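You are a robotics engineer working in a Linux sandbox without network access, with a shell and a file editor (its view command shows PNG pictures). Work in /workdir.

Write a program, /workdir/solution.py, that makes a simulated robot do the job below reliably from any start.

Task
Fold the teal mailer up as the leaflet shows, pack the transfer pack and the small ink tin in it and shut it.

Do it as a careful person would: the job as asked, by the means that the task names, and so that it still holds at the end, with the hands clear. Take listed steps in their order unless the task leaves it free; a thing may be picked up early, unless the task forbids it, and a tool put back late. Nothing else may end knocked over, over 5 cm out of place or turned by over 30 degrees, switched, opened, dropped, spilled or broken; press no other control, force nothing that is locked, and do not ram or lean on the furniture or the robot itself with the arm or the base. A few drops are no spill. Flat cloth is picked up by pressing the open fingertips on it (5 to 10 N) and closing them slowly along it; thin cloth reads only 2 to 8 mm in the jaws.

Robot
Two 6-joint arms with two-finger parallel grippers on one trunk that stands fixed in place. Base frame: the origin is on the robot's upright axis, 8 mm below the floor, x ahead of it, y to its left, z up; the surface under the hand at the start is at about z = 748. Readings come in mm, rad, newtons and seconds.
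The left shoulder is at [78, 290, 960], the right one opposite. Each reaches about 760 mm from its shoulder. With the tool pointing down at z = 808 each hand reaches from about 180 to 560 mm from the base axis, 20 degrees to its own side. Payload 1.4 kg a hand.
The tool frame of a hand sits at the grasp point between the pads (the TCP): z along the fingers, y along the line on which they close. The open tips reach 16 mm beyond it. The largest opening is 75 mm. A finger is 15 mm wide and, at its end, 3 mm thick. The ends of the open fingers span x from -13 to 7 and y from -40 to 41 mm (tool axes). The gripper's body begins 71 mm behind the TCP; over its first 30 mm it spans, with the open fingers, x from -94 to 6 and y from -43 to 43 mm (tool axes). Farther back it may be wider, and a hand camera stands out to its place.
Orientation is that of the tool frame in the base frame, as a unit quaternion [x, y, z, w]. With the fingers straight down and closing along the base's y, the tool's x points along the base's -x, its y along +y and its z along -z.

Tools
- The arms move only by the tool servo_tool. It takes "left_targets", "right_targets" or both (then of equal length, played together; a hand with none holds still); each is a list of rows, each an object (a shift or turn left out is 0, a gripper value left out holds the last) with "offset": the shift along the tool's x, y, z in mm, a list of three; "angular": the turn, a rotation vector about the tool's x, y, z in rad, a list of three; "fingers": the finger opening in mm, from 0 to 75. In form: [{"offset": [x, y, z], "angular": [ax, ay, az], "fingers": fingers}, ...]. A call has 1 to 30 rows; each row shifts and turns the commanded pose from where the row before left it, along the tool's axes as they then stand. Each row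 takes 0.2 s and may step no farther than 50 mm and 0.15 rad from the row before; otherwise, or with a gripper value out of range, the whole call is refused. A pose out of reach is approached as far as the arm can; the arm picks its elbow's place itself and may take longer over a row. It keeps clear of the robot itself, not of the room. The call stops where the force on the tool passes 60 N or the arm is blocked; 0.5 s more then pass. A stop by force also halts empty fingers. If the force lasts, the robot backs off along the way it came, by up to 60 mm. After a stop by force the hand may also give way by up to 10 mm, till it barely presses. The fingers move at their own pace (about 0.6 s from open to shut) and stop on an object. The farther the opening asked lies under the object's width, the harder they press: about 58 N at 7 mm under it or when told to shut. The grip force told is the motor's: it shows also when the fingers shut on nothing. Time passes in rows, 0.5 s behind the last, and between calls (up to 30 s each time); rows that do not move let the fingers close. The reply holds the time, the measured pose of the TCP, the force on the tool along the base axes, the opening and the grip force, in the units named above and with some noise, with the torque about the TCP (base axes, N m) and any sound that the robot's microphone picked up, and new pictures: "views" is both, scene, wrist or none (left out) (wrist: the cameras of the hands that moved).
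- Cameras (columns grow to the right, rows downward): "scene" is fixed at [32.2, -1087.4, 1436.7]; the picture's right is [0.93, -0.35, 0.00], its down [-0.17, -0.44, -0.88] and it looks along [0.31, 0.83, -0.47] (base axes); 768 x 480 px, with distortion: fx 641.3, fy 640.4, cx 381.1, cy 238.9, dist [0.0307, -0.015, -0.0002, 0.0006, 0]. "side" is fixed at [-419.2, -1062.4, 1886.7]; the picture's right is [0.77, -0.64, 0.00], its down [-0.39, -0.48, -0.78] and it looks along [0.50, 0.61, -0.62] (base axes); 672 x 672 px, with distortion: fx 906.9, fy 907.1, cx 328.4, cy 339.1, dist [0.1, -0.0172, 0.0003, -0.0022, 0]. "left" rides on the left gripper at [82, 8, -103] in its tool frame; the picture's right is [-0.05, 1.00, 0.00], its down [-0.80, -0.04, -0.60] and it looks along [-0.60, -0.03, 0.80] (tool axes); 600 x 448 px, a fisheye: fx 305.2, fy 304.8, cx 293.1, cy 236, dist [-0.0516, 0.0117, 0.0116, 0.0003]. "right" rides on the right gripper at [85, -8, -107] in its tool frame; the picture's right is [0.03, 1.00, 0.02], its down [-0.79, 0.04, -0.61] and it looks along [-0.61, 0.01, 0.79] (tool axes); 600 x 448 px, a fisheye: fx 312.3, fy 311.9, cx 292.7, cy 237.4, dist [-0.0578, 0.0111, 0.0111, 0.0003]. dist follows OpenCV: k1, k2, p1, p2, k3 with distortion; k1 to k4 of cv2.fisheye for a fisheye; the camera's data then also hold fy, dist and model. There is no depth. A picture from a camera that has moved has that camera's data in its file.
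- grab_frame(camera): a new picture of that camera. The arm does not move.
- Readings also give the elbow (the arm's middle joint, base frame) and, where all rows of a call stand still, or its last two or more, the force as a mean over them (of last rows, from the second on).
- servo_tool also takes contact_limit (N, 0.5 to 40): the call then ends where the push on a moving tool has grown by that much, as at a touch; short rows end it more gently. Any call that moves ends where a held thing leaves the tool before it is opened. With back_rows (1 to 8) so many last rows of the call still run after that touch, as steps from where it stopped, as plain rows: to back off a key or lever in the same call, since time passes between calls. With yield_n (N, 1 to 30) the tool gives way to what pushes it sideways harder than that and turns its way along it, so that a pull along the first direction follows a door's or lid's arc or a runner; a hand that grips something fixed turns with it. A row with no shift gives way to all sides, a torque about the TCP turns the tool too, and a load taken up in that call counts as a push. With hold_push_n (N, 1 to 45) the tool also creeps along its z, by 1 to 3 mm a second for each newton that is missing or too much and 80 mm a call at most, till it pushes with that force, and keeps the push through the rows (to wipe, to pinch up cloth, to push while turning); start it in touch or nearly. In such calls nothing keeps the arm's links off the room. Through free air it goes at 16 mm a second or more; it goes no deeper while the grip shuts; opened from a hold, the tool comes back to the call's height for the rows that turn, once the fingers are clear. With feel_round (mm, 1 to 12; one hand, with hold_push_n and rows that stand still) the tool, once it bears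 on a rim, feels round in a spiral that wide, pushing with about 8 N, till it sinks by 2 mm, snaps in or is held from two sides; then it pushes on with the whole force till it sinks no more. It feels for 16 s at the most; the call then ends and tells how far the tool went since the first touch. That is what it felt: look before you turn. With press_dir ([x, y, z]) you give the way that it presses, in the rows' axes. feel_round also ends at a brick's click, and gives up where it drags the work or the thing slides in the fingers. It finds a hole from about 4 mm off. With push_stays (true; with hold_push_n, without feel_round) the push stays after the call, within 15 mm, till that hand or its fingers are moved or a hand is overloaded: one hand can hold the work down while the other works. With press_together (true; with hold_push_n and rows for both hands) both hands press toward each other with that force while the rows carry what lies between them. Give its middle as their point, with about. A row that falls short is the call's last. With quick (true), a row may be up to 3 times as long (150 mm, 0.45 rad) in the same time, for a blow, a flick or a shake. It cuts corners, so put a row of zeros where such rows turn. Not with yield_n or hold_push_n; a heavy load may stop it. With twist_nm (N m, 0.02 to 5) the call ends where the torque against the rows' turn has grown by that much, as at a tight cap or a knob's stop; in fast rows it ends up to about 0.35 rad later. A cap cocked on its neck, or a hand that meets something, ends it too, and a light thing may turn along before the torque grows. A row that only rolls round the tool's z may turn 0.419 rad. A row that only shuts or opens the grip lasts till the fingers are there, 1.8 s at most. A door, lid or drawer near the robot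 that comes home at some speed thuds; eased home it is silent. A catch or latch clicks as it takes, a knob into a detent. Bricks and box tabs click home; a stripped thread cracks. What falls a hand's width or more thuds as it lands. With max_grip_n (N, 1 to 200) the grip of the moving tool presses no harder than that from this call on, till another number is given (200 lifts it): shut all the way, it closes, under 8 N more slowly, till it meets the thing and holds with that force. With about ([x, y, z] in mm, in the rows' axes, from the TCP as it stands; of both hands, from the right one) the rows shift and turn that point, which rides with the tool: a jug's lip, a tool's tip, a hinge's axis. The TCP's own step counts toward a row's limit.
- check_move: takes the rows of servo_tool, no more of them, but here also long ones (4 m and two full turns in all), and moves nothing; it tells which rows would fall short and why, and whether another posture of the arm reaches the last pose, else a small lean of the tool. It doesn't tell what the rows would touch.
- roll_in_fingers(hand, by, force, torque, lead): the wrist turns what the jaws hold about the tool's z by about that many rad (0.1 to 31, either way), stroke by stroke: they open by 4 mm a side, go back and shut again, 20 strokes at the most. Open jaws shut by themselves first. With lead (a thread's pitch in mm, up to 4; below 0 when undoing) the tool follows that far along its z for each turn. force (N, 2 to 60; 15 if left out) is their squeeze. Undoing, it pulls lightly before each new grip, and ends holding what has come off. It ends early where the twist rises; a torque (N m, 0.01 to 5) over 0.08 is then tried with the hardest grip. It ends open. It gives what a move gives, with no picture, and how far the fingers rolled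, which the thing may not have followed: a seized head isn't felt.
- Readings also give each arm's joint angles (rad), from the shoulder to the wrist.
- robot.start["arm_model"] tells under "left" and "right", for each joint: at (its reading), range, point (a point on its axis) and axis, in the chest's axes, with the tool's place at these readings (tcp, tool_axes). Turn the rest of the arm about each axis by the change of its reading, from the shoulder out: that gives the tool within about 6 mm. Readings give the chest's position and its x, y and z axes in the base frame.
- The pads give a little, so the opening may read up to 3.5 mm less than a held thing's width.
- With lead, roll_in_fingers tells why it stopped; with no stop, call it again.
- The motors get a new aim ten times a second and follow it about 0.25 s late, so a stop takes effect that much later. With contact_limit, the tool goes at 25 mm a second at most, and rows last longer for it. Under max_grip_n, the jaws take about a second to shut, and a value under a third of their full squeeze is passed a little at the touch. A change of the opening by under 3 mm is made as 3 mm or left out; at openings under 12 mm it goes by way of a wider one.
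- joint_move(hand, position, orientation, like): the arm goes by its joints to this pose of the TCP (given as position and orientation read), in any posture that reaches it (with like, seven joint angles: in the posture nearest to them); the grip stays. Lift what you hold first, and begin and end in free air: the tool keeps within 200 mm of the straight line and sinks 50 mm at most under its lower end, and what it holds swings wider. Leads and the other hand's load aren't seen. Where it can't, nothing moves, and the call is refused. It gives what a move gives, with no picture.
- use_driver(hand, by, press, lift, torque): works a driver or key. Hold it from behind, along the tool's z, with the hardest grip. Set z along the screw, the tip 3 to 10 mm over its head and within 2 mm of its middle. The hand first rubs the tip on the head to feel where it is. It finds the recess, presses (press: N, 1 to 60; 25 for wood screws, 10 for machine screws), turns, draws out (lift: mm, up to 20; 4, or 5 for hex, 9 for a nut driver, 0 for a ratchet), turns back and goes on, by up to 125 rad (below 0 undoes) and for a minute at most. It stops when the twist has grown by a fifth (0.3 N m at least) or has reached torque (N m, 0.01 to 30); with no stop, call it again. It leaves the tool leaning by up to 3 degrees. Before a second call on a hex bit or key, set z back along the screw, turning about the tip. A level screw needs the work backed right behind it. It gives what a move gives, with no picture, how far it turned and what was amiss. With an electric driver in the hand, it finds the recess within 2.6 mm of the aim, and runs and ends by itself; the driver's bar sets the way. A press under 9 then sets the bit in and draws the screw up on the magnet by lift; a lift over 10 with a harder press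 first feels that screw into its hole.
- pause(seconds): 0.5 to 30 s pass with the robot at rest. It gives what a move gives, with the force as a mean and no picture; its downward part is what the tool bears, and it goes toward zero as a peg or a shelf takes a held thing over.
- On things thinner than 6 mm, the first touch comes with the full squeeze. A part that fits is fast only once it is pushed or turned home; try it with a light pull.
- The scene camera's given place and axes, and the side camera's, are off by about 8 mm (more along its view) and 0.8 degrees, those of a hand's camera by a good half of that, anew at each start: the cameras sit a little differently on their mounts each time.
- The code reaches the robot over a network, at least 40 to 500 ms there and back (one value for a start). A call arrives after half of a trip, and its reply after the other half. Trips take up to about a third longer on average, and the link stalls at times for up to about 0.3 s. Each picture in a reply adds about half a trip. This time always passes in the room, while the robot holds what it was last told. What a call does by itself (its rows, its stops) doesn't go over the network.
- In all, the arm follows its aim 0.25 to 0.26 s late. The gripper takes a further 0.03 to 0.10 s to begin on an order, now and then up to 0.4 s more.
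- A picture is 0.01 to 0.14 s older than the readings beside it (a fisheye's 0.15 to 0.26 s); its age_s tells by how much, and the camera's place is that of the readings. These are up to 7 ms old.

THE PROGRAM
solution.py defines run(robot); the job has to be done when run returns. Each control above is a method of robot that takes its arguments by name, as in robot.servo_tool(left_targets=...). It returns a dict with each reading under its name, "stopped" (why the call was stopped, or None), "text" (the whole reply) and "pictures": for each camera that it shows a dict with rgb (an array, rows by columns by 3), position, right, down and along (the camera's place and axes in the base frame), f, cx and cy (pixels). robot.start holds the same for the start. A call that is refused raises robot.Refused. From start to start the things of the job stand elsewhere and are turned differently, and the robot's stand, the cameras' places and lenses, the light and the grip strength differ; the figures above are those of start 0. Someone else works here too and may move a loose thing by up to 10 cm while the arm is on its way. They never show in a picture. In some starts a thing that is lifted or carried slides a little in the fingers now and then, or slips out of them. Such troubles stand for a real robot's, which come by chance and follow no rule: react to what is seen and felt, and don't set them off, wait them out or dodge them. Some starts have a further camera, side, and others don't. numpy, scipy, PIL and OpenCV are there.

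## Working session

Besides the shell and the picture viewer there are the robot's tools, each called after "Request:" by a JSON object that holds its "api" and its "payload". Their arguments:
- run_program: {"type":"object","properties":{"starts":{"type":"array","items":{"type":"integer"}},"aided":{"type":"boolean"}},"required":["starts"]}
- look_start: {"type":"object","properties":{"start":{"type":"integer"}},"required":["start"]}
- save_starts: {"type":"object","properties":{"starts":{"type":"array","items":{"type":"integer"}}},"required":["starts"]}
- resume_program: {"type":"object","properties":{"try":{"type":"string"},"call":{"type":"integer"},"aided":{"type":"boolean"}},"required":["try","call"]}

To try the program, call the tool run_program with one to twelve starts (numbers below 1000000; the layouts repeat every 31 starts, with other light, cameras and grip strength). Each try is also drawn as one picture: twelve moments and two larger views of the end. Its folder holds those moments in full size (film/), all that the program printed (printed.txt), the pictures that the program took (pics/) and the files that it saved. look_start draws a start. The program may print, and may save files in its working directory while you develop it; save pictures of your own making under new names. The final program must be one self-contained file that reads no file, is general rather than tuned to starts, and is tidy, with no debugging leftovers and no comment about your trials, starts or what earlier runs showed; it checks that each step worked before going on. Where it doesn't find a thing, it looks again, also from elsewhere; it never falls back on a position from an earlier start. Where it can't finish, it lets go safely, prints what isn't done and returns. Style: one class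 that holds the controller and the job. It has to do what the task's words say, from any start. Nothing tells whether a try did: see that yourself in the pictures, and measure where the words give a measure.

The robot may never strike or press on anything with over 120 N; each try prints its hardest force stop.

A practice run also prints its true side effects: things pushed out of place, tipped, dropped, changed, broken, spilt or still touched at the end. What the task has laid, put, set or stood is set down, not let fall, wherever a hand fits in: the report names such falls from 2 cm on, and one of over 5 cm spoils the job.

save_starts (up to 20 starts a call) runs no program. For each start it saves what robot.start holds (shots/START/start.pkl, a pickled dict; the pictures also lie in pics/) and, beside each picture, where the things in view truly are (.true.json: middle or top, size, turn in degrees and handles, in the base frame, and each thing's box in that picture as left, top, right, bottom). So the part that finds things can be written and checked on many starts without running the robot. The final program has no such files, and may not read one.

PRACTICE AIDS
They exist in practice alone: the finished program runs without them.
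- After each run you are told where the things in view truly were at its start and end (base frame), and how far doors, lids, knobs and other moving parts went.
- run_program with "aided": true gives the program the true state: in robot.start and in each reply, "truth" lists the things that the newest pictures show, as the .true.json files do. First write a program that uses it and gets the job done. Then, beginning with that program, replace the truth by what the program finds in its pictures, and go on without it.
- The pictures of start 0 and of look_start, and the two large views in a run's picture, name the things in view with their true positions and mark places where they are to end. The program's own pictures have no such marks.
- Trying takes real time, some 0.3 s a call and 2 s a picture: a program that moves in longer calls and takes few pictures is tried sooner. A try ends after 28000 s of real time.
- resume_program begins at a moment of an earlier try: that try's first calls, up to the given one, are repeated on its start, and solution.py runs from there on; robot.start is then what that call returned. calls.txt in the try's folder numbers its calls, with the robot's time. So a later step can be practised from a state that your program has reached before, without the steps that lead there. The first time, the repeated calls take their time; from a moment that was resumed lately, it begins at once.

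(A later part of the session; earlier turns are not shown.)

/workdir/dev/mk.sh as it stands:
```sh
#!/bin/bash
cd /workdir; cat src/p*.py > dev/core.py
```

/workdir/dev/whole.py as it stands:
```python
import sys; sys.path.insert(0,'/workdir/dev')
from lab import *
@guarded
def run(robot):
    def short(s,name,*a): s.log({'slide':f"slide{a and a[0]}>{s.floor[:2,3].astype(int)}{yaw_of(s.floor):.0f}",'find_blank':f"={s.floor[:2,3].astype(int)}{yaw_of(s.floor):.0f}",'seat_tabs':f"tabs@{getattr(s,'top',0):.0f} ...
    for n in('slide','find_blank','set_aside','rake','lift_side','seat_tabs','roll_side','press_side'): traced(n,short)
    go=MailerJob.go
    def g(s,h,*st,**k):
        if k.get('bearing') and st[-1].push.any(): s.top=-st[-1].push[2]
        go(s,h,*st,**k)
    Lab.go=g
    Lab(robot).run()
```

```bash
cd /workdir && cat src/p6_folding.py src/p7_job.py
```

```text
    # ---------------------------------------------------------- bending card

    def hold(self, hand, spot, tool):
        """Presses the mailer on the table at a spot, and has the other hand's camera measure it there."""
        down, before = self.stance(hand, (*spot, 3), tool, push=-UP), self.floor
        self.go(hand, raised(down, 75), raised(down, 12), slack=40)
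        self.go(hand, pushing(down, 0), pushing(down, 20), step=12)
        self.look(OTHER[hand])
        if apart(before, self.floor) > 18:
            raise RuntimeError("the mailer has moved")

    def pinch(self, hand, stance, approach=60, grip=200):
        """Brings the open fingers to a stance along their length, and shuts them on the card between them."""
        shut = stance._replace(opening=0)
        self.go(hand, drawn_back(stance, approach), slack=30)
        self.go(hand, stance, stance._replace(opening=12), *[shut] * (3 if grip == 200 else 6), max_grip_n=grip)
        if not 1 < self.width(hand) < 15:
            raise RuntimeError("the fingers didn't catch the card")

    def let_go(self, hands=HANDS):
        for hand in hands:
            if self.goal[hand].opening == 0 and self.width(hand) > 1:
                self.withdraw(hand)
            elif self.goal[hand].push.any():
                back = drawn_back(self.goal[hand], 25)
                self.go(hand, pushing(self.goal[hand], 0), back, raised(back, 55), slack=60)

    def shortfall(self, hand):
        """The force that it takes to keep the fingertips as far from their goal as they are."""
        tip, points, axes = forward(self.chain[hand], self.aimed[hand])
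        lever = np.cross(axes, tip[:3, 3] - points)
        return np.linalg.solve(lever.T @ (lever / STIFFNESS[:, None]), (self.goal[hand].pose - self.tip(hand))[:3, 3])

    def braced(self, hand, stances, step=14):
        """Moves a hand while the other, if it is pressing the mailer down, pushes back against it."""
        held = self.goal[OTHER[hand]]
        counter = [held._replace(push=np.r_[-0.7 * s.push[:2], held.push[2]]) for s in stances]
        self.move({hand: stances, **({OTHER[hand]: counter} if held.push[2] < 0 else {})}, step)

    def bend(self, hand, stance_at, stages, force=2.5, most=20.0):
        """Pushes a panel along a path, stage by stage, learning from the hand's lag how hard to push.

        The path's stances carry the direction of the push.
        """
        for a, b in zip(stages, stages[1:]):
            self.braced(hand, [pushing(stance_at(angle), force) for angle in ((a + b) / 2, b)])
            force = np.clip(force + self.shortfall(hand) @ stance_at(b).push + 0.7, 1, most)

    def unbend(self, hand, stance_at, start, end):
        """Goes back along the path with the panel as it springs back."""
        force = np.linalg.norm(self.goal[hand].push)
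        self.braced(hand, [pushing(stance_at(start + share * (end - start)), force * max(0, 0.8 - share))
                           for share in np.linspace(0.2, 1, 5)], 20)

    def pry(self, hand, edge_at, lean=8, grab=8.0):
        """Lifts a flat panel by one fingertip against its edge, far enough for its crease to keep a set."""
        def at(angle, out=0, rise=0, inward=0, down=0):
            point = edge_at(angle) + (out, 0, rise + height)
            return self.stance(hand, point, rot([0, 5 * DEG, 0]) @ aim(-90, lean, -90), 60, -1, (-inward, 0, -down))

        height = -1.2
        self.travel(hand, at(0, 13, 30))
        self.go(hand, at(0, 13, 3), at(0, 13, down=4), at(0, 13, down=4), step=10)
        height += np.clip((self.tip(hand) - self.goal[hand].pose)[2, 3] + 1, -6, 2)
        self.go(hand, at(0, 4, down=2))
        grab *= 1 + 0.15 * min(self.retries, 3)
        stages = ((0, grab / 3, 2), (0, grab / 1.5, 2), (0, grab, 2), (0, grab, 1), (12, grab, 0), (25, grab, 0.08 * grab),
                  (45, 0.88 * grab, 0.35 * grab), (60, 0.62 * grab, 0.45 * grab), (75, 3, 3), (75, 2.5, 2), (45, 0, 0))
        self.braced(hand, [at(angle, 0, 0, inward, down) for angle, inward, down in stages] + [at(34, 12)])

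    def behind(self, hand, on_flap, lean, angle, out=0, ramp=0):
        """The stance whose outer finger pushes a flap inward. on_flap(back from its edge, z, angle) is a point on the flap."""
        over, past = np.interp(angle, (70, 95), (0, 1)), max(angle - 90, 0) * DEG
        point = (1 - over) * (on_flap(0, -2, angle) + (out - 0.35 * ramp, 0, -14)) + over * on_flap(14, -4, angle)
        tool = rot([0, (np.interp(angle, (90, 150), (10, 22)) + ramp) * DEG, 0]) @ aim(-90, lean, -90)
        return self.stance(hand, point, tool, np.interp(angle, (70, 130), (70, 25)), -1, (-np.cos(past), 0, -np.sin(past)))

    def turn_over(self, hand, stance_at, start, top):
        """Pushes a flap inward from one angle to another, and lets it spring back."""
        self.bend(hand, stance_at, [start] + [a for a in (50, 85, 120, 150, 177) if start < a < top] + [top], force=1.5)
        self.unbend(hand, stance_at, top, top / 3)
        self.go(hand, raised(stance_at(top / 3), 50))

    def crease(self, hand, flap):
        """Folds a wing or a back ear of the flat blank right over, so that it springs back to upright."""
        def on_flap(back, z, angle):
            return placed(f"right {flap}", (edge - back, y, z), {f"right {flap}": angle})

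        def at(angle, out=0):
            return self.behind(hand, on_flap, lean, angle, out)

        edge, y, lean, grab, spot, tool = {"wing": (146.5, 196, 35, 10, (55, 160), aim(-60, 34, -35)),
                                           "back ear": (157, 88, 14, 8, (40, 66), aim(-80, 24, -25))}[flap]
        self.hold(OTHER[hand], spot, tool)
        low = min(self.angles[f"{hand} {flap}"] - 8, 60)
        if low < 13:
            self.pry(hand, lambda angle: on_flap(0, 0, angle), lean, grab)
            low = 17
        else:
            self.travel(hand, raised(at(low, 12), 50))
        self.go(hand, pushing(at(low + 3, 12), 0), pushing(at(low), 0))
        self.turn_over(hand, at, low, 178)
        self.angles[f"{hand} {flap}"] = 90.0

    def lift_front(self, hand):
        """Raises the front wall a little by its ear."""
        ear = "right front ear"

        def at(angle, opening=0, out=0, bent=48):
            tool = rot([-angle * DEG, 0, 0]) @ rot([0, 42 * DEG, 0]) @ aim(-90, 12, -90)
            return self.stance(hand, placed(ear, (135 + out, -90, 0), {"front": angle, ear: bent}), tool, opening)

        self.hold(OTHER[hand], (20, -10), aim(-90, 25, 0))
        if self.angles[f"{hand} front ear"] < 24:
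            self.pry(hand, lambda angle: placed(ear, (157, -86, 0), {ear: angle}))
            self.angles[f"{hand} front ear"] = 40.0
            self.look(hand, at=[f"{hand} front ear"])
        start = self.angles[f"{hand} front ear"]
        if start < 24:
            return
        self.go(hand, raised(at(0, 40, 35, start), 25), at(0, 40, 35, start), at(0, 40, 0, start), at(0, 8), at(0), at(0), at(0))
        if self.width(hand) < 1:
            raise RuntimeError("the front wall's ear wasn't caught")
        self.go(hand, *[at(angle) for angle in (18, 36, 53, 53, 53, 40, 25)], at(25, 20), at(25, 20, 50))
        self.angles.update({"front": 25.0, f"{hand} front ear": 32.0})

    def push_front(self, hand, top):
        """Pushes the front wall inward to an angle."""
        def at(angle, out=0):
            over, past = np.interp(angle, (70, 95), (0, 1)), max(angle - 90, 0) * DEG
            point = ((1 - over) * (placed("front", (22, -124.4, -2), {"front": angle}) - (0, out, 14))
                     + over * placed("front", (22, -111, -4), {"front": angle}))
            tool = rot([np.interp(angle, (90, 150), (10, 22)) * DEG, 0, 0]) @ aim(0, 42, 0)
            return self.stance(hand, point, tool, np.interp(angle, (70, 130), (70, 25)), 1, (0, np.cos(past), -np.sin(past)))

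        start = min(self.angles["front"] - 2, 66)
        self.go(hand, raised(at(start, 12), 70), pushing(at(start, 12), 0))
        self.bend(hand, at, [start - 7] + [a for a in (45, 65, 85, 105, 125, 145, 162, 177) if start < a < top] + [top])
        self.unbend(hand, at, top, 0.4 * top)
        self.go(hand, raised(at(0.4 * top, 5), 70))
        self.angles["front"] = 0.5 * top

    def front_ear(self, hand, wall, ear, opening=0, roll=0, lean=8):
        """The stance that pinches a front ear from its top edge."""
        point = placed("right front ear", (141, -95, 0), {"front": wall, "right front ear": ear})
        return self.stance(hand, point, rot([(90 - wall) * DEG, 0, 0]) @ aim(ear + roll, lean, ear), opening)

    def flatten_ear(self, hand):
        """Straightens the ear by which the front wall was lifted; bent inward, it would prop the wall up."""
        wall, ear = self.angles["front"], self.angles[f"{hand} front ear"]
        end = -min(1.2 * ear + 8, 42)
        way = [*np.linspace((wall, ear), (88, 10), 4), *np.linspace((88, 0), (88, end), 4), (88, end), (88, -5), (70, -2), (wall, 0)]
        self.pinch(hand, self.front_ear(hand, wall, ear, 46), 42)
        self.go(hand, *[self.front_ear(hand, *angles) for angles in way])
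        self.withdraw(hand, 45)
        self.angles[f"{hand} front ear"] = 0.0

    def raise_front(self, hand):
        """Folds the front wall right over, so that it springs back to upright. That bends its ears outward."""
        parts = ["front", f"{hand} front ear"]
        self.hold(OTHER[hand], (35, 25), aim(-70, 36, -5))
        if self.angles["front"] < 38:
            self.push_front(hand, 95)
            self.look(hand, at=parts)
        if self.angles[f"{hand} front ear"] > 7:
            self.flatten_ear(hand)
            self.look(hand, at=parts)
        self.push_front(hand, 178)
        self.angles.update({f"{side} front ear": -36.0 for side in HANDS})

    def turn_ear(self, hand):
        """Turns a front ear inward on the standing wall, pinched from above. The wrist needs two goes for all the way."""
        def at(angle, opening=0):
            return self.front_ear(hand, wall, angle, opening, -180 * (end > 90), 0)

        self.hold(OTHER[hand], (52, 25), aim(-80, 34, -5))
        wall, ear = self.angles["front"], self.angles[f"{hand} front ear"]
        start, end = (max(ear, -45), 43) if ear < -6 else (max(ear, 18), 162)
        rest = 0.56 * end - 6
        self.pinch(hand, at(start, 46))
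        self.go(hand, *[at(angle) for angle in np.linspace(start, end, 8)], at(end), at(end))
        self.go(hand, *[at(angle) for angle in np.linspace(end, rest, 5)], at(rest, 20), raised(at(rest, 20), 60))
        self.angles[f"{hand} front ear"] = rest

    def back_ear(self, hand, angle, lean, opening=0, out=0, press=0):
        """The stance that pinches an upright back ear, with the back wall at an angle."""
        tool = aim(-90, lean, -90)
        point = placed("right back ear", (124, 94, 0), {"back": angle, "right back ear": 90}) - out * tool[:, 2]
        return self.stance(hand, point, tool, opening, push=-press * UP)

    def lay_lid_back(self, hand, end):
        """Bends the lid back on the held back wall, which takes the wings out of the hands' way."""
        def at(angle, force=0):
            tilt = (self.angles["back"] + angle) * DEG
            point = placed("lid", (15, 205, 3), {"back": self.angles["back"], "lid": angle})
            return self.stance(hand, point, aim(-85, 38, -70), push=(0, force * np.sin(tilt), -force * np.cos(tilt)))

        start, clear = self.angles["lid"], self.stance(hand, (50, 30, 135), aim(-85, 38, -70))
        if start > end / 2 + 5:
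            self.go(hand, clear, at(start + 12))
            self.go(hand, at(start - 23, 2.5), at(end, 3.5), at(end, 3.5), at(end / 2), step=14)
            self.angles["lid"] = end / 2
            self.go(hand, clear)

    def raise_back(self, hand):
        """Raises the back wall by its ears, hand over hand. The given hand is left holding it upright."""
        first, start = OTHER[hand], self.angles["back"] - self.angles["floor"]
        half = max(start, 44)
        if start < half:
            self.move({first: [self.back_ear(first, start, 8, 50, 70)], hand: [self.back_ear(hand, half, 25, 0, 90)]}, slack=40)
            self.pinch(first, self.back_ear(first, start, 8, 50))
            self.go(first, *[self.back_ear(first, a, 8 + a - start, press=4) for a in np.linspace(start, half, 4)])
            self.angles.update(floor=0.0, back=half)
            self.lay_lid_back(hand, -56)
        self.pinch(hand, self.back_ear(hand, half, half - 41, 50), 70)
        if start < half:
            lean = 8 + half - start
            self.go(first, *[self.back_ear(first, half, lean, opening) for opening in (0, 40)], self.back_ear(first, half, min(lean, 35), 40, 100))
        self.go(hand, *[self.back_ear(hand, a, a - 41, press=a / 5 - 3) for a in np.linspace(half, 91, 5)])
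        self.angles.update(floor=0.0, back=88.0)
        self.lay_lid_back(first, -75)

    def swing_back(self, hand, by):
        """Turns the held back wall inward by some degrees."""
        self.go(hand, self.swung(hand, PANELS["back"][1], (by, 0, 0)))
        self.angles["back"] += by

    def lift_side(self, hand, tipping):
        """Gets a finger under a flat side's edge while the other hand tips the box by some degrees, and pushes the side up."""
        def on_flap(back, z, angle):
            return placed("right inner", (234 - back, 8, z), {"right outer": angle / 2, "right top": angle / 4, "right inner": angle / 4})

        def at(angle, out=0):
            return self.behind(hand, on_flap, 25, angle, out, np.interp(angle, (30, 70), (20, 0)))

        holder = OTHER[hand]
        held = self.goal[holder]
        self.travel(hand, raised(at(15, 26), 60))
        self.go(hand, pushing(at(15, 26), 0))
        self.go(holder, self.swung(holder, (103, 0, 0), (0, tipping, 0)))
        self.go(hand, pushing(at(15), 0), at(17), step=12)
        self.move({holder: [held], hand: [pushing(at(30), 1.5)]}, 8)
        self.turn_over(hand, at, 30, 135)
        self.angles.update(zip(FOLD_CHOICES[f"{hand} wall"][0], (44.0, 2.0, 2.0)))

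    def roll_side(self, hand):
        """Rolls a side wall over the ears with the open fingers astride it, and squeezes it."""
        def at(x, z, lean, opening, inward=0, down=0):
            deep = np.interp(z, (17, 44), (1, 0)) * (x < 120)
            tool = rot([0, lean * DEG, 0]) @ aim(-90, 38 + 8 * deep, -90)
            return self.stance(hand, (x, 34 * deep - 6, z), tool, opening, -1, (-inward, 0, -down))

        tall = np.interp(self.angles[f"{hand} top"] + self.angles[f"{hand} inner"], (12, 50), (20, 0))
        self.go(hand, raised(at(270, 22, 40, 50), 78), at(270, 22 + tall, 40, 50))
        self.braced(hand, [at(215, 28 + tall, 40, 50), at(170, 42 + tall, 40, 56, 1.5), at(130, 44 + tall, 40, 62, 3, 1),
                           at(106, 48, 40, 62, 5, 3)])
        self.braced(hand, [at(106, 45, 20, 60, 4, 3.5), at(106, 43, 5, 53, 3, 3.5), at(107, 36, 0, 44, 3, 3),
< truncated lines 259-266 >
...(hand)
        self.angles.update(self.squared(hand))

    def seat_tabs(self, hand):
        """Presses on a squeezed side wall with the palm, harder and harder till its tabs click. The fingers only guide it."""
        palm = self.stance(hand, (100, 28, 14), aim(-90, 46, -90), push=(0, 0.12, -1))
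        self.go(hand, pushing(palm, 3), *[pushing(palm, 19)] * 2, bearing=100)
        for count in range(12):
            self.shut_on(hand, 1)
            if count and self.reply[f"{hand}_grasp_force"] < 12:
                break
        for count, force in enumerate(TAB_FORCES):
            if self.clicks >= 2:
                break
            if count < 3 and not self.locked:
                self.swing_back(OTHER[hand], -2)    # held leaning in, the back wall jams the inner wall
            self.go(hand, *[pushing(palm, force)] * 7, bearing=100)
        self.go(hand, pushing(palm, 0), bearing=100)

    def squared(self, hand):
        """The creases that a locked side wall holds, and their angles."""
        return dict.fromkeys(["front", "back"] + [f"{hand} {part}" for part in ("outer", "top", "inner", "front ear", "back ear")], 89.6)

    def press_side(self, hand, force):
        """Presses a rolled side wall home from above."""
        top = self.stance(hand, (99, -8, WALL + 3), aim(0), 44, push=-UP)
        self.go(hand, raised(top, 35), raised(top, 8))
        self.go(hand, pushing(top, 0), *[pushing(top, force)] * 3, pushing(top, 0), raised(top, 35), step=12)

    def on_wall(self, hand, opening=0, tilt=0, press=0):
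        """The stance that pinches a rolled side wall. Tilted inward, it keeps the box's far side down."""
        return self.stance(hand, (100, -5, 30), rot([0, -tilt * DEG, 0]) @ aim(-90, 20, -90), opening, push=-press * UP)

    def rolled(self, hand):
        outer, top, inner = (self.angles[name] for name in FOLD_CHOICES[f"{hand} wall"][0])
        return outer > 76 and top + inner > 140

    def fold_side(self, hand):
        """Rolls a side wall over the ears till its tabs click, while the other hand holds the box."""
        holder, rolls, pressed = OTHER[hand], 0, False
        by_wall = f"{holder} outer" in self.locked
        if by_wall:
            self.pinch(holder, self.on_wall(holder, 44), grip=25)
            self.go(holder, self.on_wall(holder, 0, 3, 12))
        else:
            self.raise_back(holder)
        for count in range(12):
            self.look_at_side(hand)
            if self.rolled(hand) and pressed and (self.clicks >= 2 or rolls >= 3):
                self.angles.update(self.squared(hand))
                self.clicks = 0
                return self.locked.update(self.squared(hand))
            if self.angles["back"] < 89 and not self.rolled(hand):
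                self.swing_back(holder, min(91 - self.angles["back"], 7))
            if self.rolled(hand) and not pressed:
                self.press_side(hand, 26 if self.clicks >= 2 else 45)
                pressed = True
            elif np.dot([self.angles[name] for name in FOLD_CHOICES[f"{hand} wall"][0]], (1, 0.5, 0.5)) < 30:
                self.lift_side(hand, 5 + 3 * by_wall + min(count, 4))
            else:
                self.roll_side(hand)
                rolls, pressed = rolls + 1, False
        raise RuntimeError(f"the {hand} wall didn't lock")

    def withdraw(self, hand, by=90):
        """Opens the fingers and draws them back along their length."""
        eased, opening = pushing(self.goal[hand], 0), min(75, self.width(hand) + 21)
        self.go(hand, eased)
        self.goal[hand] = eased._replace(opening=self.width(hand))
        self.go(hand, *[eased._replace(opening=opening)] * 2, Stance(eased.pose @ shift(-0.15 * by, 0, -by), opening, eased.push),
                slack=40, max_grip_n=200)

    # ---------------------------------------------------------- shutting

    def on_wing(self, hand, lid, lean, opening=0, out=0, press=0):
        tool = aim(-90, lean, -90)
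        point = placed("right wing", (126, 200, 0), {"back": 90, "lid": lid, "right wing": 90}) - out * tool[:, 2]
        return self.stance(hand, point, tool, opening, push=-press * UP)

    def on_tuck(self, hand, lid, tuck, opening=0, out=0):
        point = placed("tuck", (25, 262 + out, 0), {"back": 90, "lid": lid, "tuck": tuck})
        return self.stance(hand, point, rot([(lid + tuck) * DEG, 0, 0]) @ aim(0, 22, 0), opening)

    def astride(self, hand, lid, tuck, opening, force=0, slant=0):
        """Open fingers over the tuck flap's crease. The near tip pushes on the flap, square or at a slant."""
        point = placed("tuck", (20, 287, -2), {"back": 90, "lid": lid, "tuck": tuck})
        tool = rot([max(0, lid - 29) * DEG, 0, 0]) @ aim(0, 36, 0)
        return self.stance(hand, point - 4 * tool[:, 2], tool, opening, 1, rot([(lid + tuck - slant) * DEG, 0, 0]) @ (0, -force, 0))

    def steady(self, hand, force=14):
        """Holds the box down from outside, clear of the lid: one fingertip on a side wall's top, the other against its face."""
        def at(x, z, opening, down=0):
            return self.stance(hand, (x, -10, z), tool, opening, -1, (-0.12 * down, 0, -down))

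        tool = rot([0, 50 * DEG, 0]) @ aim(-90, np.interp(self.floor[0, 3], (400, 520), (15, 40)), -90)
        self.go(hand, at(165, 105, 36), at(135, 47, 36), slack=40)
        self.go(hand, at(103, 47, 36), at(103, 54, 11, 3), at(104, 56, 11, force), at(104, 56, 11, force), step=10)
        if (self.tip(hand) - self.goal[hand].pose)[2, 3] < -18:
            raise RuntimeError("the fingers slipped off the side wall")

    def crease_tuck(self, hand):
        """Bends the tuck flap, pinched by one hand, after the other has brought the lid up by its wing."""
        def wing(lid, *more, **named):
            return self.on_wing(helper, lid, 15 + lid - min(start, -30), *more, **named)

        helper, start, tuck = OTHER[hand], self.angles["lid"], self.angles["tuck"]
        self.pinch(helper, wing(start, 50))
        self.go(helper, *[wing(lid, press=4) for lid in np.linspace(start, 28, 6)], wing(16, press=2), slack=40)
        self.angles.update(back=90, lid=14)
        self.go(hand, self.stance(hand, (150, 20, 250), aim(0, 32, 0), 50), slack=60)
        self.pinch(hand, self.on_tuck(hand, 14, tuck, 50))
        self.withdraw(helper, 50)
        self.steady(helper)
        self.go(hand, *[self.on_tuck(hand, *angles) for angles in ((12, 20), (6, 45), (0, 70), (-20, 100), (-50, 135), (-50, 135),
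                                                                   (-25, 100), (0, 78), (14, 70), (3, 67))], slack=25)
        self.angles.update(lid=3, tuck=66)
        free = self.on_tuck(hand, 3, 67, 30, 55)
        self.go(hand, self.on_tuck(hand, 3, 67, 30), free, raised(free, 45), slack=25)

    def tuck_in(self, hand):
        """Folds the tuck flap right under between the open fingers, and swings it down behind the front wall."""
        def at(*more):
            return self.astride(hand, *more)

        self.go(hand, drawn_back(at(self.angles["lid"], self.angles["tuck"], 72), 45), slack=60)
        self.measure([hand], ["lid"])
        lid, tuck = self.angles["lid"], self.angles["tuck"]
        lids = np.minimum(lid + np.array([12, 22, 26, 28]), max(lid, 50))
        self.go(hand, drawn_back(at(lid, tuck, 72), 12), at(lid, tuck, 72), at(lids[0], tuck + 6, 72, 0.8), at(lids[1], tuck + 20, 72, 2),
                at(lids[2], 105, 64, 3.2), at(lids[3], 120, 47, 3.5, 25), at(lids[3], 120, 47, 3, 45), step=10)
        self.bend(hand, lambda angle: at(angle, 120, 47, 1, 80), np.linspace(lids[3], 71, 5), most=7)

    def press_lid(self, hand):
        """Presses the lid down with the far fingertip, while the near one lets the tuck flap go."""
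        def at(lid, lean, opening, down=0):
            tool = rot([lean * DEG, 0, 0]) @ aim(0, 30, 0)
            return self.stance(hand, placed("lid", (20, 205, -2), {"back": 90, "lid": lid}) - 3 * tool[:, 2], tool, opening, -1, -down * UP)

        self.go(hand, at(72, 35, 64, 3), at(74, 15, 64, 3), at(80, 5, 64, 3), *[at(90, 5, 64, down) for down in (4, 8, 12, 12, 0)], step=10)
        self.angles.update(lid=90, tuck=90)
        self.go(hand, raised(at(90, 5, 64), 50), raised(at(90, 5, 75), 170), step=25)

    def shut(self, hand):
        if self.angles["tuck"] < 45:
            self.crease_tuck(hand)
        else:
            if self.angles["lid"] < 68:
                self.steady(OTHER[hand])
            self.go(hand, self.stance(hand, (130, -20, 235), aim(0, 32, 0), 60), slack=60)
        if self.angles["lid"] < 68:
            self.tuck_in(hand)
        self.let_go([OTHER[hand]])
        self.press_lid(hand)

    # ---------------------------------------------------------- the whole job

    def handle(self):
        """A hand and its stance for pinching something that stands upright on the mailer, if anything does."""
        for hand in HANDS:
            if f"{hand} outer" in self.locked:
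                return hand, self.on_wall(hand, 44)
        if self.angles["front"] > UPRIGHT:
            hand = HANDS[int(self.floor[1, 3] < 0)]
            tool = rot([(90 - self.angles["front"]) * DEG, 0, 0]) @ aim(0, 15, 0)
            return hand, self.stance(hand, placed("front", (40, -98, 0), self.angles), tool, 44)
        for hand in HANDS:
            angle = self.angles[f"{hand} wing"]
            if angle > UPRIGHT:
                tool = rot([0, (90 - angle) * DEG, 0]) @ aim(-90, 35, -90)
                return hand, self.stance(hand, placed("right wing", (120, 185, 0), {"right wing": angle}), tool, 44)

    def bring_back(self):
        """Drags the mailer back to its work place; while it is flat, slides it there."""
        if not self.handle():
            self.find_blank()
            return self.place_blank()
        self.target[2, 3] = self.floor[2, 3]
        way = self.target @ inv(self.floor)
        if self.angles["lid"] > 0 and self.packed:
            for hand in HANDS:
                self.steady(hand, 5)
            self.move({hand: [self.goal[hand]._replace(pose=way @ self.goal[hand].pose)] * 3 for hand in HANDS}, 14, slack=30)
        else:
            hand, stance = self.handle()
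            self.park(OTHER[hand])
            self.pinch(hand, stance, grip=25)
            there = Stance(way @ stance.pose, 0, stance.push)
            self.go(hand, raised(self.goal[hand], 4), raised(there, 4), there, step=14, slack=30)
        self.floor = self.target.copy()

    def filled(self):
        """How much of the box's floor, in square mm, the last pictures show covered by something that isn't teal."""
        points = apply(self.floor, np.mgrid[-84:85:4, -48:49:4, 14:15].reshape(3, -1).T)
        poses, votes = panel_poses(self.floor, self.angles), 0
        for view in self.views:
            shown = card_depth(poses, view["pose"][:3, 3], points) > 1
            votes = votes + shown * sample(view["evidence"], project(view, points))
        return 16 * np.sum(votes < -0.5)

    def pack(self, name, x, aside):
        before = self.filled()
        for _ in range(TRIES):
            self.attempt((), self.put_in, name, x, aside)
            if self.filled() > before + 700:
                return self.packed.add(name)

    def open_steps(self):
        """What is still to do, in order: for each step its name, the parts that it moves, its method and arguments."""
        angles = self.angles
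        unrolled = [hand for hand in ("right", "left") if f"{hand} outer" not in self.locked]
        clear = distance_from(draw_blank([self.floor, self.target])) - 50
        for name in self.in_way(clear + 25) if unrolled else ():
            yield f"move the {name} out of the way", (), self.set_aside, name, clear
        if angles["lid"] < 68 and self.astray() > (self.leeway if self.handle() else 35):
            yield "bring the mailer within reach", (), self.bring_back
        for hand in HANDS:
            if angles["back"] < 15 and angles[f"{hand} wing"] < UPRIGHT:
                yield f"crease the lid's {hand} wing", [f"{hand} wing"], self.crease, hand, "wing"
        if angles["front"] < UPRIGHT and max(angles[f"{hand} front ear"] for hand in HANDS) < 60:
            parts = ["front", "right front ear", "left front ear"]
            yield "raise the front wall", parts, self.lift_front if angles["front"] < 15 else self.raise_front, "right"
        for hand in unrolled[::-1]:
            if angles[f"{hand} front ear"] < (UPRIGHT if angles["back"] < 15 else 55) and angles[f"{hand} outer"] < 15:
                yield f"turn the {hand} front ear in", [f"{hand} front ear"], self.turn_ear, hand
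        for hand in HANDS:
            if angles["back"] < 15 and angles[f"{hand} back ear"] < UPRIGHT:
                yield f"turn the {hand} back ear in", [f"{hand} back ear"], self.crease, hand, "back ear"
        for hand in unrolled:
            yield f"roll the {hand} wall over the ears", ["back", "front", f"{hand} wall"], self.fold_side, hand
        for name, x, aside in ((PACK, -30, 0), (TIN, 52, 6)):
            if name not in self.packed:
                yield f"put the {name} in", (), self.pack, name, x, aside
        if angles["lid"] < 86:
            yield "shut the lid", ["lid"], self.shut, "left"

    def find_mailer(self, parts):
        """Looks for the mailer from high up, whatever has become of it, and then from near by."""
        for turn, named in ((40, parts), (10, parts), (45, FOLD_CHOICES), (-25, FOLD_CHOICES)):
            with suppress(*self.failures):
                self.look_out(turn, turn)
                self.measure(HANDS, named)
                return self.look(at=named)
        raise RuntimeError("the mailer was lost from sight")

    def attempt(self, parts, step, *arguments):
        """Takes a step, and then looks at what has come of it."""
        self.leeway = LEEWAY
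        try:
            step(*arguments)
            self.look(at=parts)
        except self.failures as trouble:
            if "reach" in str(trouble):
                self.leeway = LEEWAY / 3
            self.recover(trouble)
            self.find_mailer(parts)
        self.spot(self.views)

    def work(self):
        taken = []
        while step := next(self.open_steps(), None):
            self.retries = taken.count(step[0])
            if self.retries > TRIES:
                raise RuntimeError(f"it didn't work to {step[0]}")
            taken.append(step[0])
            self.attempt(*step[1:])

    def run(self):
        try:
            self.survey()
            self.place_blank()
            self.attempt((), self.calibrate)
            self.work()
            print("The mailer is folded, packed and shut.")
        except self.failures as trouble:
            left = ["the whole job"] if self.target is None else [step[0] for step in self.open_steps()]
            print(f"Giving up: {trouble}. Not done: {'; '.join(left)}.")
        self.release()


def run(robot):
    MailerJob(robot).run()
```

```bash
cd /workdir && dev/mk.sh && cp dev/whole.py solution.py && python3 dev/dry.py 2 2>&1 | grep -v "card\|SHELF\|arms 2" | tail; sed -n 250,268p src/p6_folding.py; cat dev/lab.py
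```

```text
The mailer is folded, packed and shut.
dry done
            deep = np.interp(z, (17, 44), (1, 0)) * (x < 120)
            tool = rot([0, lean * DEG, 0]) @ aim(-90, 38 + 8 * deep, -90)
            return self.stance(hand, (x, 34 * deep - 6, z), tool, opening, -1, (-inward, 0, -down))

        tall = np.interp(self.angles[f"{hand} top"] + self.angles[f"{hand} inner"], (12, 50), (20, 0))
        self.go(hand, raised(at(270, 22, 40, 50), 78), at(270, 22 + tall, 40, 50))
        self.braced(hand, [at(215, 28 + tall, 40, 50), at(170, 42 + tall, 40, 56, 1.5), at(130, 44 + tall, 40, 62, 3, 1),
                           at(106, 48, 40, 62, 5, 3)])
        self.braced(hand, [at(106, 45, 20, 60, 4, 3.5), at(106, 43, 5, 53, 3, 3.5), at(107, 36, 0, 44, 3, 3),
                           at(108, 28, -2, 35, 2, 2), at(108, 17, -4, 30, 1, 1.5)], 6)
        self.braced(hand, [at(108, 15, -4, 30, 1, 1), at(105, 15, -4, 12)] + [at(101, 15, -4, 0)] * 4, 8)
        for lean in (2, 6, 10):
            if self.width(hand) > 11:    # rocking the hand lifts the inner wall where its tabs stick on the floor
                self.braced(hand, [at(101, 15, angle, 0) for angle in (lean, lean, lean, -3, -3)], 8)
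        if self.width(hand) < 14:
            self.seat_tabs(hand)
        self.withdraw(hand)
        self.angles.update(self.squared(hand))

import os,pickle,time,glob,traceback
os.system('/workdir/dev/mk.sh')
from core import *
np.set_printoptions(suppress=True,linewidth=200,precision=1)
NAMES={'back':'back wall','front':'front wall','lid':'lid','tuck':'tuck flap'}; SH={'back':'B','front':'F','lid':'lid','tuck':'tuck'}
for sd in HANDS:
    for n,t,k in(('back ear','back ear','be'),('front ear','front ear','fe'),('outer','outer wall','o'),('top','wall top','t'),('inner','inner wall','i'),('wing','lid wing','w')):
        NAMES[f'{sd} {n}']=f'{sd} {t}'; SH[f'{sd} {n}']=sd[0].upper()+k
KEYS=set(pickle.load(open('/workdir/shots/8/start.pkl','rb')))|{'truth','stopped','text','pictures'}
class Spy:
    def __init__(s,robot,lab): s._r=robot; s.lab=lab; s.start=robot.start; s.Refused=robot.Refused
    def __getattr__(s,n):
        f=getattr(s._r,n)
        def g(**k):
            s.lab.calls+=1; r=f(**k)
            if r.get('pictures'): s.rgb=list(r['pictures'].values())[0]['rgb']
            if 'truth' in r and r.get('pictures'): s.lab.truth.update({t['name']:{**t,'call':s.lab.calls} for t in r['truth']})
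            for key in r:
                if key not in KEYS and not any(w in key for w in('joints allow','mean force','taken','stops so far')): s.lab.log('   KEY',key,r[key])
            return r
        return g
class Lab(MailerJob):
    def __init__(s,robot,resume=None):
        s.logf=open('log.txt','w'); s.shots=[]; s.calls=0; s.truth={}; s.t0=time.time()
        if resume:
            s.__dict__.update(pickle.load(open(glob.glob(f'/workdir/runs/{resume}.pkl')[0],'rb'))); s.robot=Spy(robot,s); s.views=[]; s.failures=(RuntimeError,robot.Refused); s.things=getattr(s,'things',{}); s.source=getattr(s,'source',None); D=getattr(s,'done',set()); s.packed=getattr(s,'packed',D&{PACK,TIN}); s.locked=getattr(s,'locked',{k for h in HANDS if h+' wall' in D for k in s.squared(h)}); s.angles.update(dict.fromkeys(s.locked,89.6)); s.leeway=LEEWAY; s.retries=getattr(s,'retries',0); s.gains=getattr(s,'gains',dict.fromkeys(HANDS,np.ones(3))); s.target=getattr(s,'target',flat_pose(390,0,s.floor[2,3],-90)); s.droop=getattr(s,'droop',{h:np.zeros(6) for h in HANDS})
            s.goal={h:g._replace(push=g.push*np.ones(3)) for h,g in s.goal.items()}
        else: super().__init__(Spy(robot,s))
    def log(s,*a): print(*a,file=s.logf,flush=True)
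    def save(s,name,say=1):
        pickle.dump({k:v for k,v in s.__dict__.items() if k not in('robot','logf','shots','t0','auto','peek','show','nmove','zoom','views','failures')},open(name+'.pkl','wb')); say and s.log('SAVED',name,'call',s.calls,'clock',s.reply['clock'],'real',round(time.time()-s.t0))
    clicks=0; last={}; auto=None; zoom=0; show=(); nmove=0
    def move(s,*a,**k):
        try: super().move(*a,**k)
        finally:
            if s.auto:
                f=[f for f in traceback.extract_stack() if f.name not in('move','go')][-1]; s.nmove+=1
                s.peek(f'{s.nmove} {f.name}',s.auto,show=s.show=='all' or s.nmove in s.show)
    def own(s,h): return apply(inv(s.floor),s.tip(h)[:3,3])*[SIDE[h],1,1]
    def true_floor(s):
        m=s.truth['teal mailer']; return flat_pose(*m['centre'],m['yaw'])
    def anchor(s): s.world=s.floor@inv(s.true_floor())
    def cheat(s):
        z=s.floor[2,3]; s.floor=s.world@s.true_floor(); s.floor[2,3]=z
        s.angles.update({k:s.truth['teal mailer '+n]['now'] for k,n in NAMES.items() if 'teal mailer '+n in s.truth})
    def shot(s,im,tag):
        im=cv2.resize(im,(480,360),interpolation=cv2.INTER_AREA); cv2.putText(im,tag,(5,20),0,.6,(0,0,255),2); s.shots.append(im)
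        S=s.shots+[s.shots[0]*0]*(-len(s.shots)%4); cv2.imwrite('m.png',np.vstack([np.hstack(S[i:i+4]) for i in range(0,len(S),4)]))
    def peek(s,tag,cams=('scene',),show=True):
        T={}
        for c in cams:
            r=s.robot.grab_frame(camera=c); T.update({t['name']:t for t in r.get('truth',[])}); p=r['pictures'][c]; im=p['rgb'][...,::-1]
            if c in('scene','side'):
                u=project(p,apply(s.floor,[0,30,80]),camera_pose(p)); w=520*p['f']/np.linalg.norm(s.floor[:3,3]-p['position'])
                im=cv2.warpAffine(im,np.array([[w/480,0,u[0]-w/2],[0,w/480,u[1]-w*3/8]]),(480,360),flags=cv2.INTER_CUBIC|cv2.WARP_INVERSE_MAP)
            elif s.zoom:
                u=project(p,apply(s.read_pose(c),[0,0,0]),camera_pose(p)); w=s.zoom
                im=cv2.warpAffine(im,np.array([[w/480,0,u[0]-w/2],[0,w/480,u[1]-w*3/8]]),(480,360),flags=cv2.INTER_CUBIC|cv2.WARP_INVERSE_MAP)
            if show: s.shot(im,tag)
        a=' '.join(f"{SH[k]}={T['teal mailer '+n]['now']:.0f}" for k,n in NAMES.items() if 'teal mailer '+n in T and abs(T['teal mailer '+n]['now']-s.last.get(k,0))>1.6 and not s.last.update({k:T['teal mailer '+n]['now']}))
        m=T.get('teal mailer'); mm=''
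        if m and hasattr(s,'world'):
            d=inv(s.floor)@s.world@s.true_floor(); mm=f"box{d[:3,3].round().astype(int)} yaw{yaw_of(d):.0f} tilt{m['tilt']}"
        s.log(tag,'|',a,'|',mm,*[f"{h[0]}{s.own(h).round().astype(int)} e{(s.floor[:3,:3].T@(s.tip(h)-s.goal[h].pose)[:3,3]*[SIDE[h],1,1]).round().astype(int)} f{(s.floor[:3,:3].T@s.reply[h+'_contact_force']*[SIDE[h],1,1]).round().astype(int)} w{s.width(h):.0f} g{s.reply[h+'_grasp_force']:.0f}" for h in HANDS if s.own(h)[2]<280])
def on(name,p,**a):
    A=dict.fromkeys(PANELS,0.); A.update({k.replace('_',' '):v for k,v in a.items()}); return apply(panel_poses(np.eye(4),A)[name],p)
def traced(name,after=None):
    f=getattr(Lab,name)
    if f.__name__=='g': return
    def g(s,*a,**k):
        try: return f(s,*a,**k)
        finally: after(s,name,*a)
    setattr(Lab,name,g)
def place_log(s,name,*a):
    m=s.truth['teal mailer']
    s.log(name,*[SEATS[list(x),:3].astype(int).tolist() if isinstance(x,tuple) else x for x in a[:1]],'est',s.floor[:3,3].round(),round(yaw_of(s.floor)),'true',np.array(m['centre']),m['yaw'],*[f"{n[-4:]}{t.centre[:2].round()}{(t.centre-s.truth[n]['centre'])[:2].round()}" for n,t in s.things.items() if n in s.truth and name!='slide'])
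def _view(s,name):
    v=MailerJob.view(s,name); tag=[f.name for f in traceback.extract_stack() if f.name not in('_view','g','sight','<listcomp>')][-1]
    pickle.dump(dict({k:x for k,x in v.items() if k not in('rgb','chroma','teal','clear')},clear=cv2.imencode('.png',v['clear'].astype(np.uint8))[1],truth=dict(s.truth),floor=s.floor,angles=dict(s.angles),world=getattr(s,'world',None),tag=tag,gains=s.gains[name],tip=s.tip(name),png=cv2.imencode('.png',s.robot.rgb)[1]),open(f'v{s.calls:03d}_{name}.pkl','wb')); return v
Lab.view=_view
def load_views(run,tag=None):
    out=[]
    for k,f in enumerate(sorted(glob.glob(f'/workdir/runs/{run}/v[0-9]*.pkl'))):
        d=pickle.load(open(f,'rb')); a,b=os.path.split(f)
        if tag and d['tag'] not in tag: continue
        rgb=cv2.imdecode(d['png'],1) if 'png' in d else cv2.imread([p for p in sorted(glob.glob(f'{a}/pics/*.png')) if '/000' not in p][k])[...,::-1]
        v=make_view({**d,'rgb':rgb},d.get('gains',white_balance({'rgb':rgb})),d['pose']); out.append({**d,**v,'clear':cv2.imdecode(d['clear'],0).astype(np.float32),'evidence':v['evidence']*cv2.imdecode(d['clear'],0),'file':a.split('/')[-1]+' '+b[1:-4]})
    return out
def montage(ims,cols,f='a'):
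    ims=ims+[ims[0]*0]*(-len(ims)%cols); cv2.imwrite(f'/workdir/v/{f}.png',np.vstack([np.hstack(ims[i:i+cols]) for i in range(0,len(ims),cols)]))
def guarded(f):
    def run(robot):
        try: f(robot)
        except Exception as e: print(repr(e)[:300],repr(e.__context__ or "")[:150],[(x.name,x.lineno) for x in traceback.extract_tb(e.__traceback__) if x.name not in('g','go','move','mv','p2')][1:],file=sys.stdout if hasattr(robot,'lab') else open('err.txt','w'))
    return run
import sys
def truth_line(s):
    a=' '.join(f"{SH[k]}={s.truth['teal mailer '+n]['now']:.0f}" for k,n in NAMES.items() if 'teal mailer '+n in s.truth and abs(s.truth['teal mailer '+n]['now']-s.last.get(k,0))>2.6 and not s.last.update({k:s.truth['teal mailer '+n]['now']}))
    d=inv(s.floor)@s.world@s.true_floor(); return f"{a} | box{d[:2,3].round().astype(int)} yaw{yaw_of(d):.0f} "
def cheat_measure(s,views,*a,**k):
    s.log([f.name for f in traceback.extract_stack() if f.name not in('look','cheat_measure','g')][-1],s.calls,truth_line(s)); s.cheat(); s.save(f'c{s.calls}',0)

def _measure(s,*a):
    tag=[f.name for f in traceback.extract_stack() if f.name not in('look','look_at_side','_measure','g')][-1]
    try: MailerJob.measure(s,*a)
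    except RuntimeError: tag+=' LOST'; raise
    finally:
        if s.truth:
            if not hasattr(s,'world'): s.anchor()
            e=' '.join(f"{SH[k]}{s.angles[k]-s.truth['teal mailer '+n]['now']:+.0f}" for k,n in NAMES.items() if 'teal mailer '+n in s.truth and s.truth['teal mailer '+n].get('call',0)>=s.calls-1 and abs(s.angles[k]-s.truth['teal mailer '+n]['now'])>5)
            s.log(tag,s.calls,truth_line(s),e and 'ERR '+e,f"{s.fit['share']:.2f}" if s.fit['share']<.8 else '')
        else:
            s.log(tag,s.calls,' '.join(f"{SH[k]}={s.angles[k]:.0f}" for k in NAMES if abs(s.angles[k]-s.last.get(k,0))>4 and not s.last.update({k:s.angles[k]})),f"{s.fit['share']:.2f}" if s.fit['share']<.8 else '')
        s.save(f'c{s.calls}',0)
Lab.measure=_measure
import core
def _track(*a): Lab.fit=track(*a); return Lab.fit
core.track=_track
def draw_fit(v,floor,angles,cam=None):
    im=np.clip(v['rgb'][...,::-1]*1.25,0,255).astype(np.uint8).copy(); v={**v,'pose':v['pose'] if cam is None else cam}
    n,l,uv,nm,kind=outline_in(v,panel_poses(floor,angles)); off=find_edges(v,uv,nm,kind,2)
    for p,o,k in zip(uv,off,kind): cv2.circle(im,(int(p[0]),int(p[1])),1,(0,255,0) if np.isfinite(o) else (0,0,255) if k!=SHADE_STEP else (255,0,255),-1)
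    cv2.putText(im,v['file'],(5,20),0,.5,(0,0,255),1); return im
def true_state(v):
    m=v['truth']['teal mailer']; F=v['world']@flat_pose(*m['centre'],m['yaw']); F[2,3]=v['floor'][2,3]
    return F,{**v['angles'],**{k:v['truth']['teal mailer '+n]['now'] for k,n in NAMES.items() if 'teal mailer '+n in v['truth']}}

def _attempt(s,parts,step,*a):
    s.log('>>',step.__name__,*[x for x in a if isinstance(x,str)]); MailerJob.attempt(s,parts,step,*a)
    if step.__name__=='put_in': s.log('filled',s.filled(),*[apply(inv(s.true_floor()),s.truth[n]['centre']).round() for n in(PACK,TIN) if n in s.truth])
def _recover(s,e):
    s.log('TROUBLE',s.calls,str(e)[:150],[f'{x.name}:{x.lineno}' for x in traceback.extract_tb(e.__traceback__) if x.name not in('g','go','move','mv','p2','attempt')]); s.troubles=getattr(s,'troubles',0)+1
    if s.troubles>s.patience: raise SystemError('too many troubles')
    MailerJob.recover(s,e)
Lab.patience=2
Lab.attempt=_attempt; Lab.recover=_recover
def stepwise(name):
    """split the moves made directly by a method into one move a stance"""
    go=MailerJob.go
    def g(s,hand,*st,**k):
        if sys._getframe(1).f_code.co_name!=name: return go(s,hand,*st,**k)
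        for x in st: go(s,hand,x,**k)
    Lab.go=g
def stepbraced(name):
    br=MailerJob.braced
    def g(s,hand,st,*a):
        if sys._getframe(1).f_code.co_name!=name: return br(s,hand,st,*a)
        for x in st: br(s,hand,[x],*a)
    Lab.braced=g
def fine(s,keys=('front','back','right outer','right top','right inner','right front ear','right back ear'),hand='right'):
    def pk(tag,cams=('scene',),show=True):
        lg=s.log; s.log=lambda *a:None; Lab.peek(s,tag,cams,show); del s.log
        if hasattr(s,'dry'): return
        h=hand; s.log(tag,*[f"{SH[k]}{s.truth['teal mailer '+NAMES[k]]['now']:.1f}"+'?'*(s.truth['teal mailer '+NAMES[k]]['call']<=s.calls-len(cams)) for k in keys],s.own(h).round().astype(int),f"f{(s.floor[:3,:3].T@s.reply[h+'_contact_force']*[SIDE[h],1,1]).round().astype(int)} w{s.width(h):.0f} g{s.reply[h+"_grasp_force"]:.0f}")
    s.peek=pk
```

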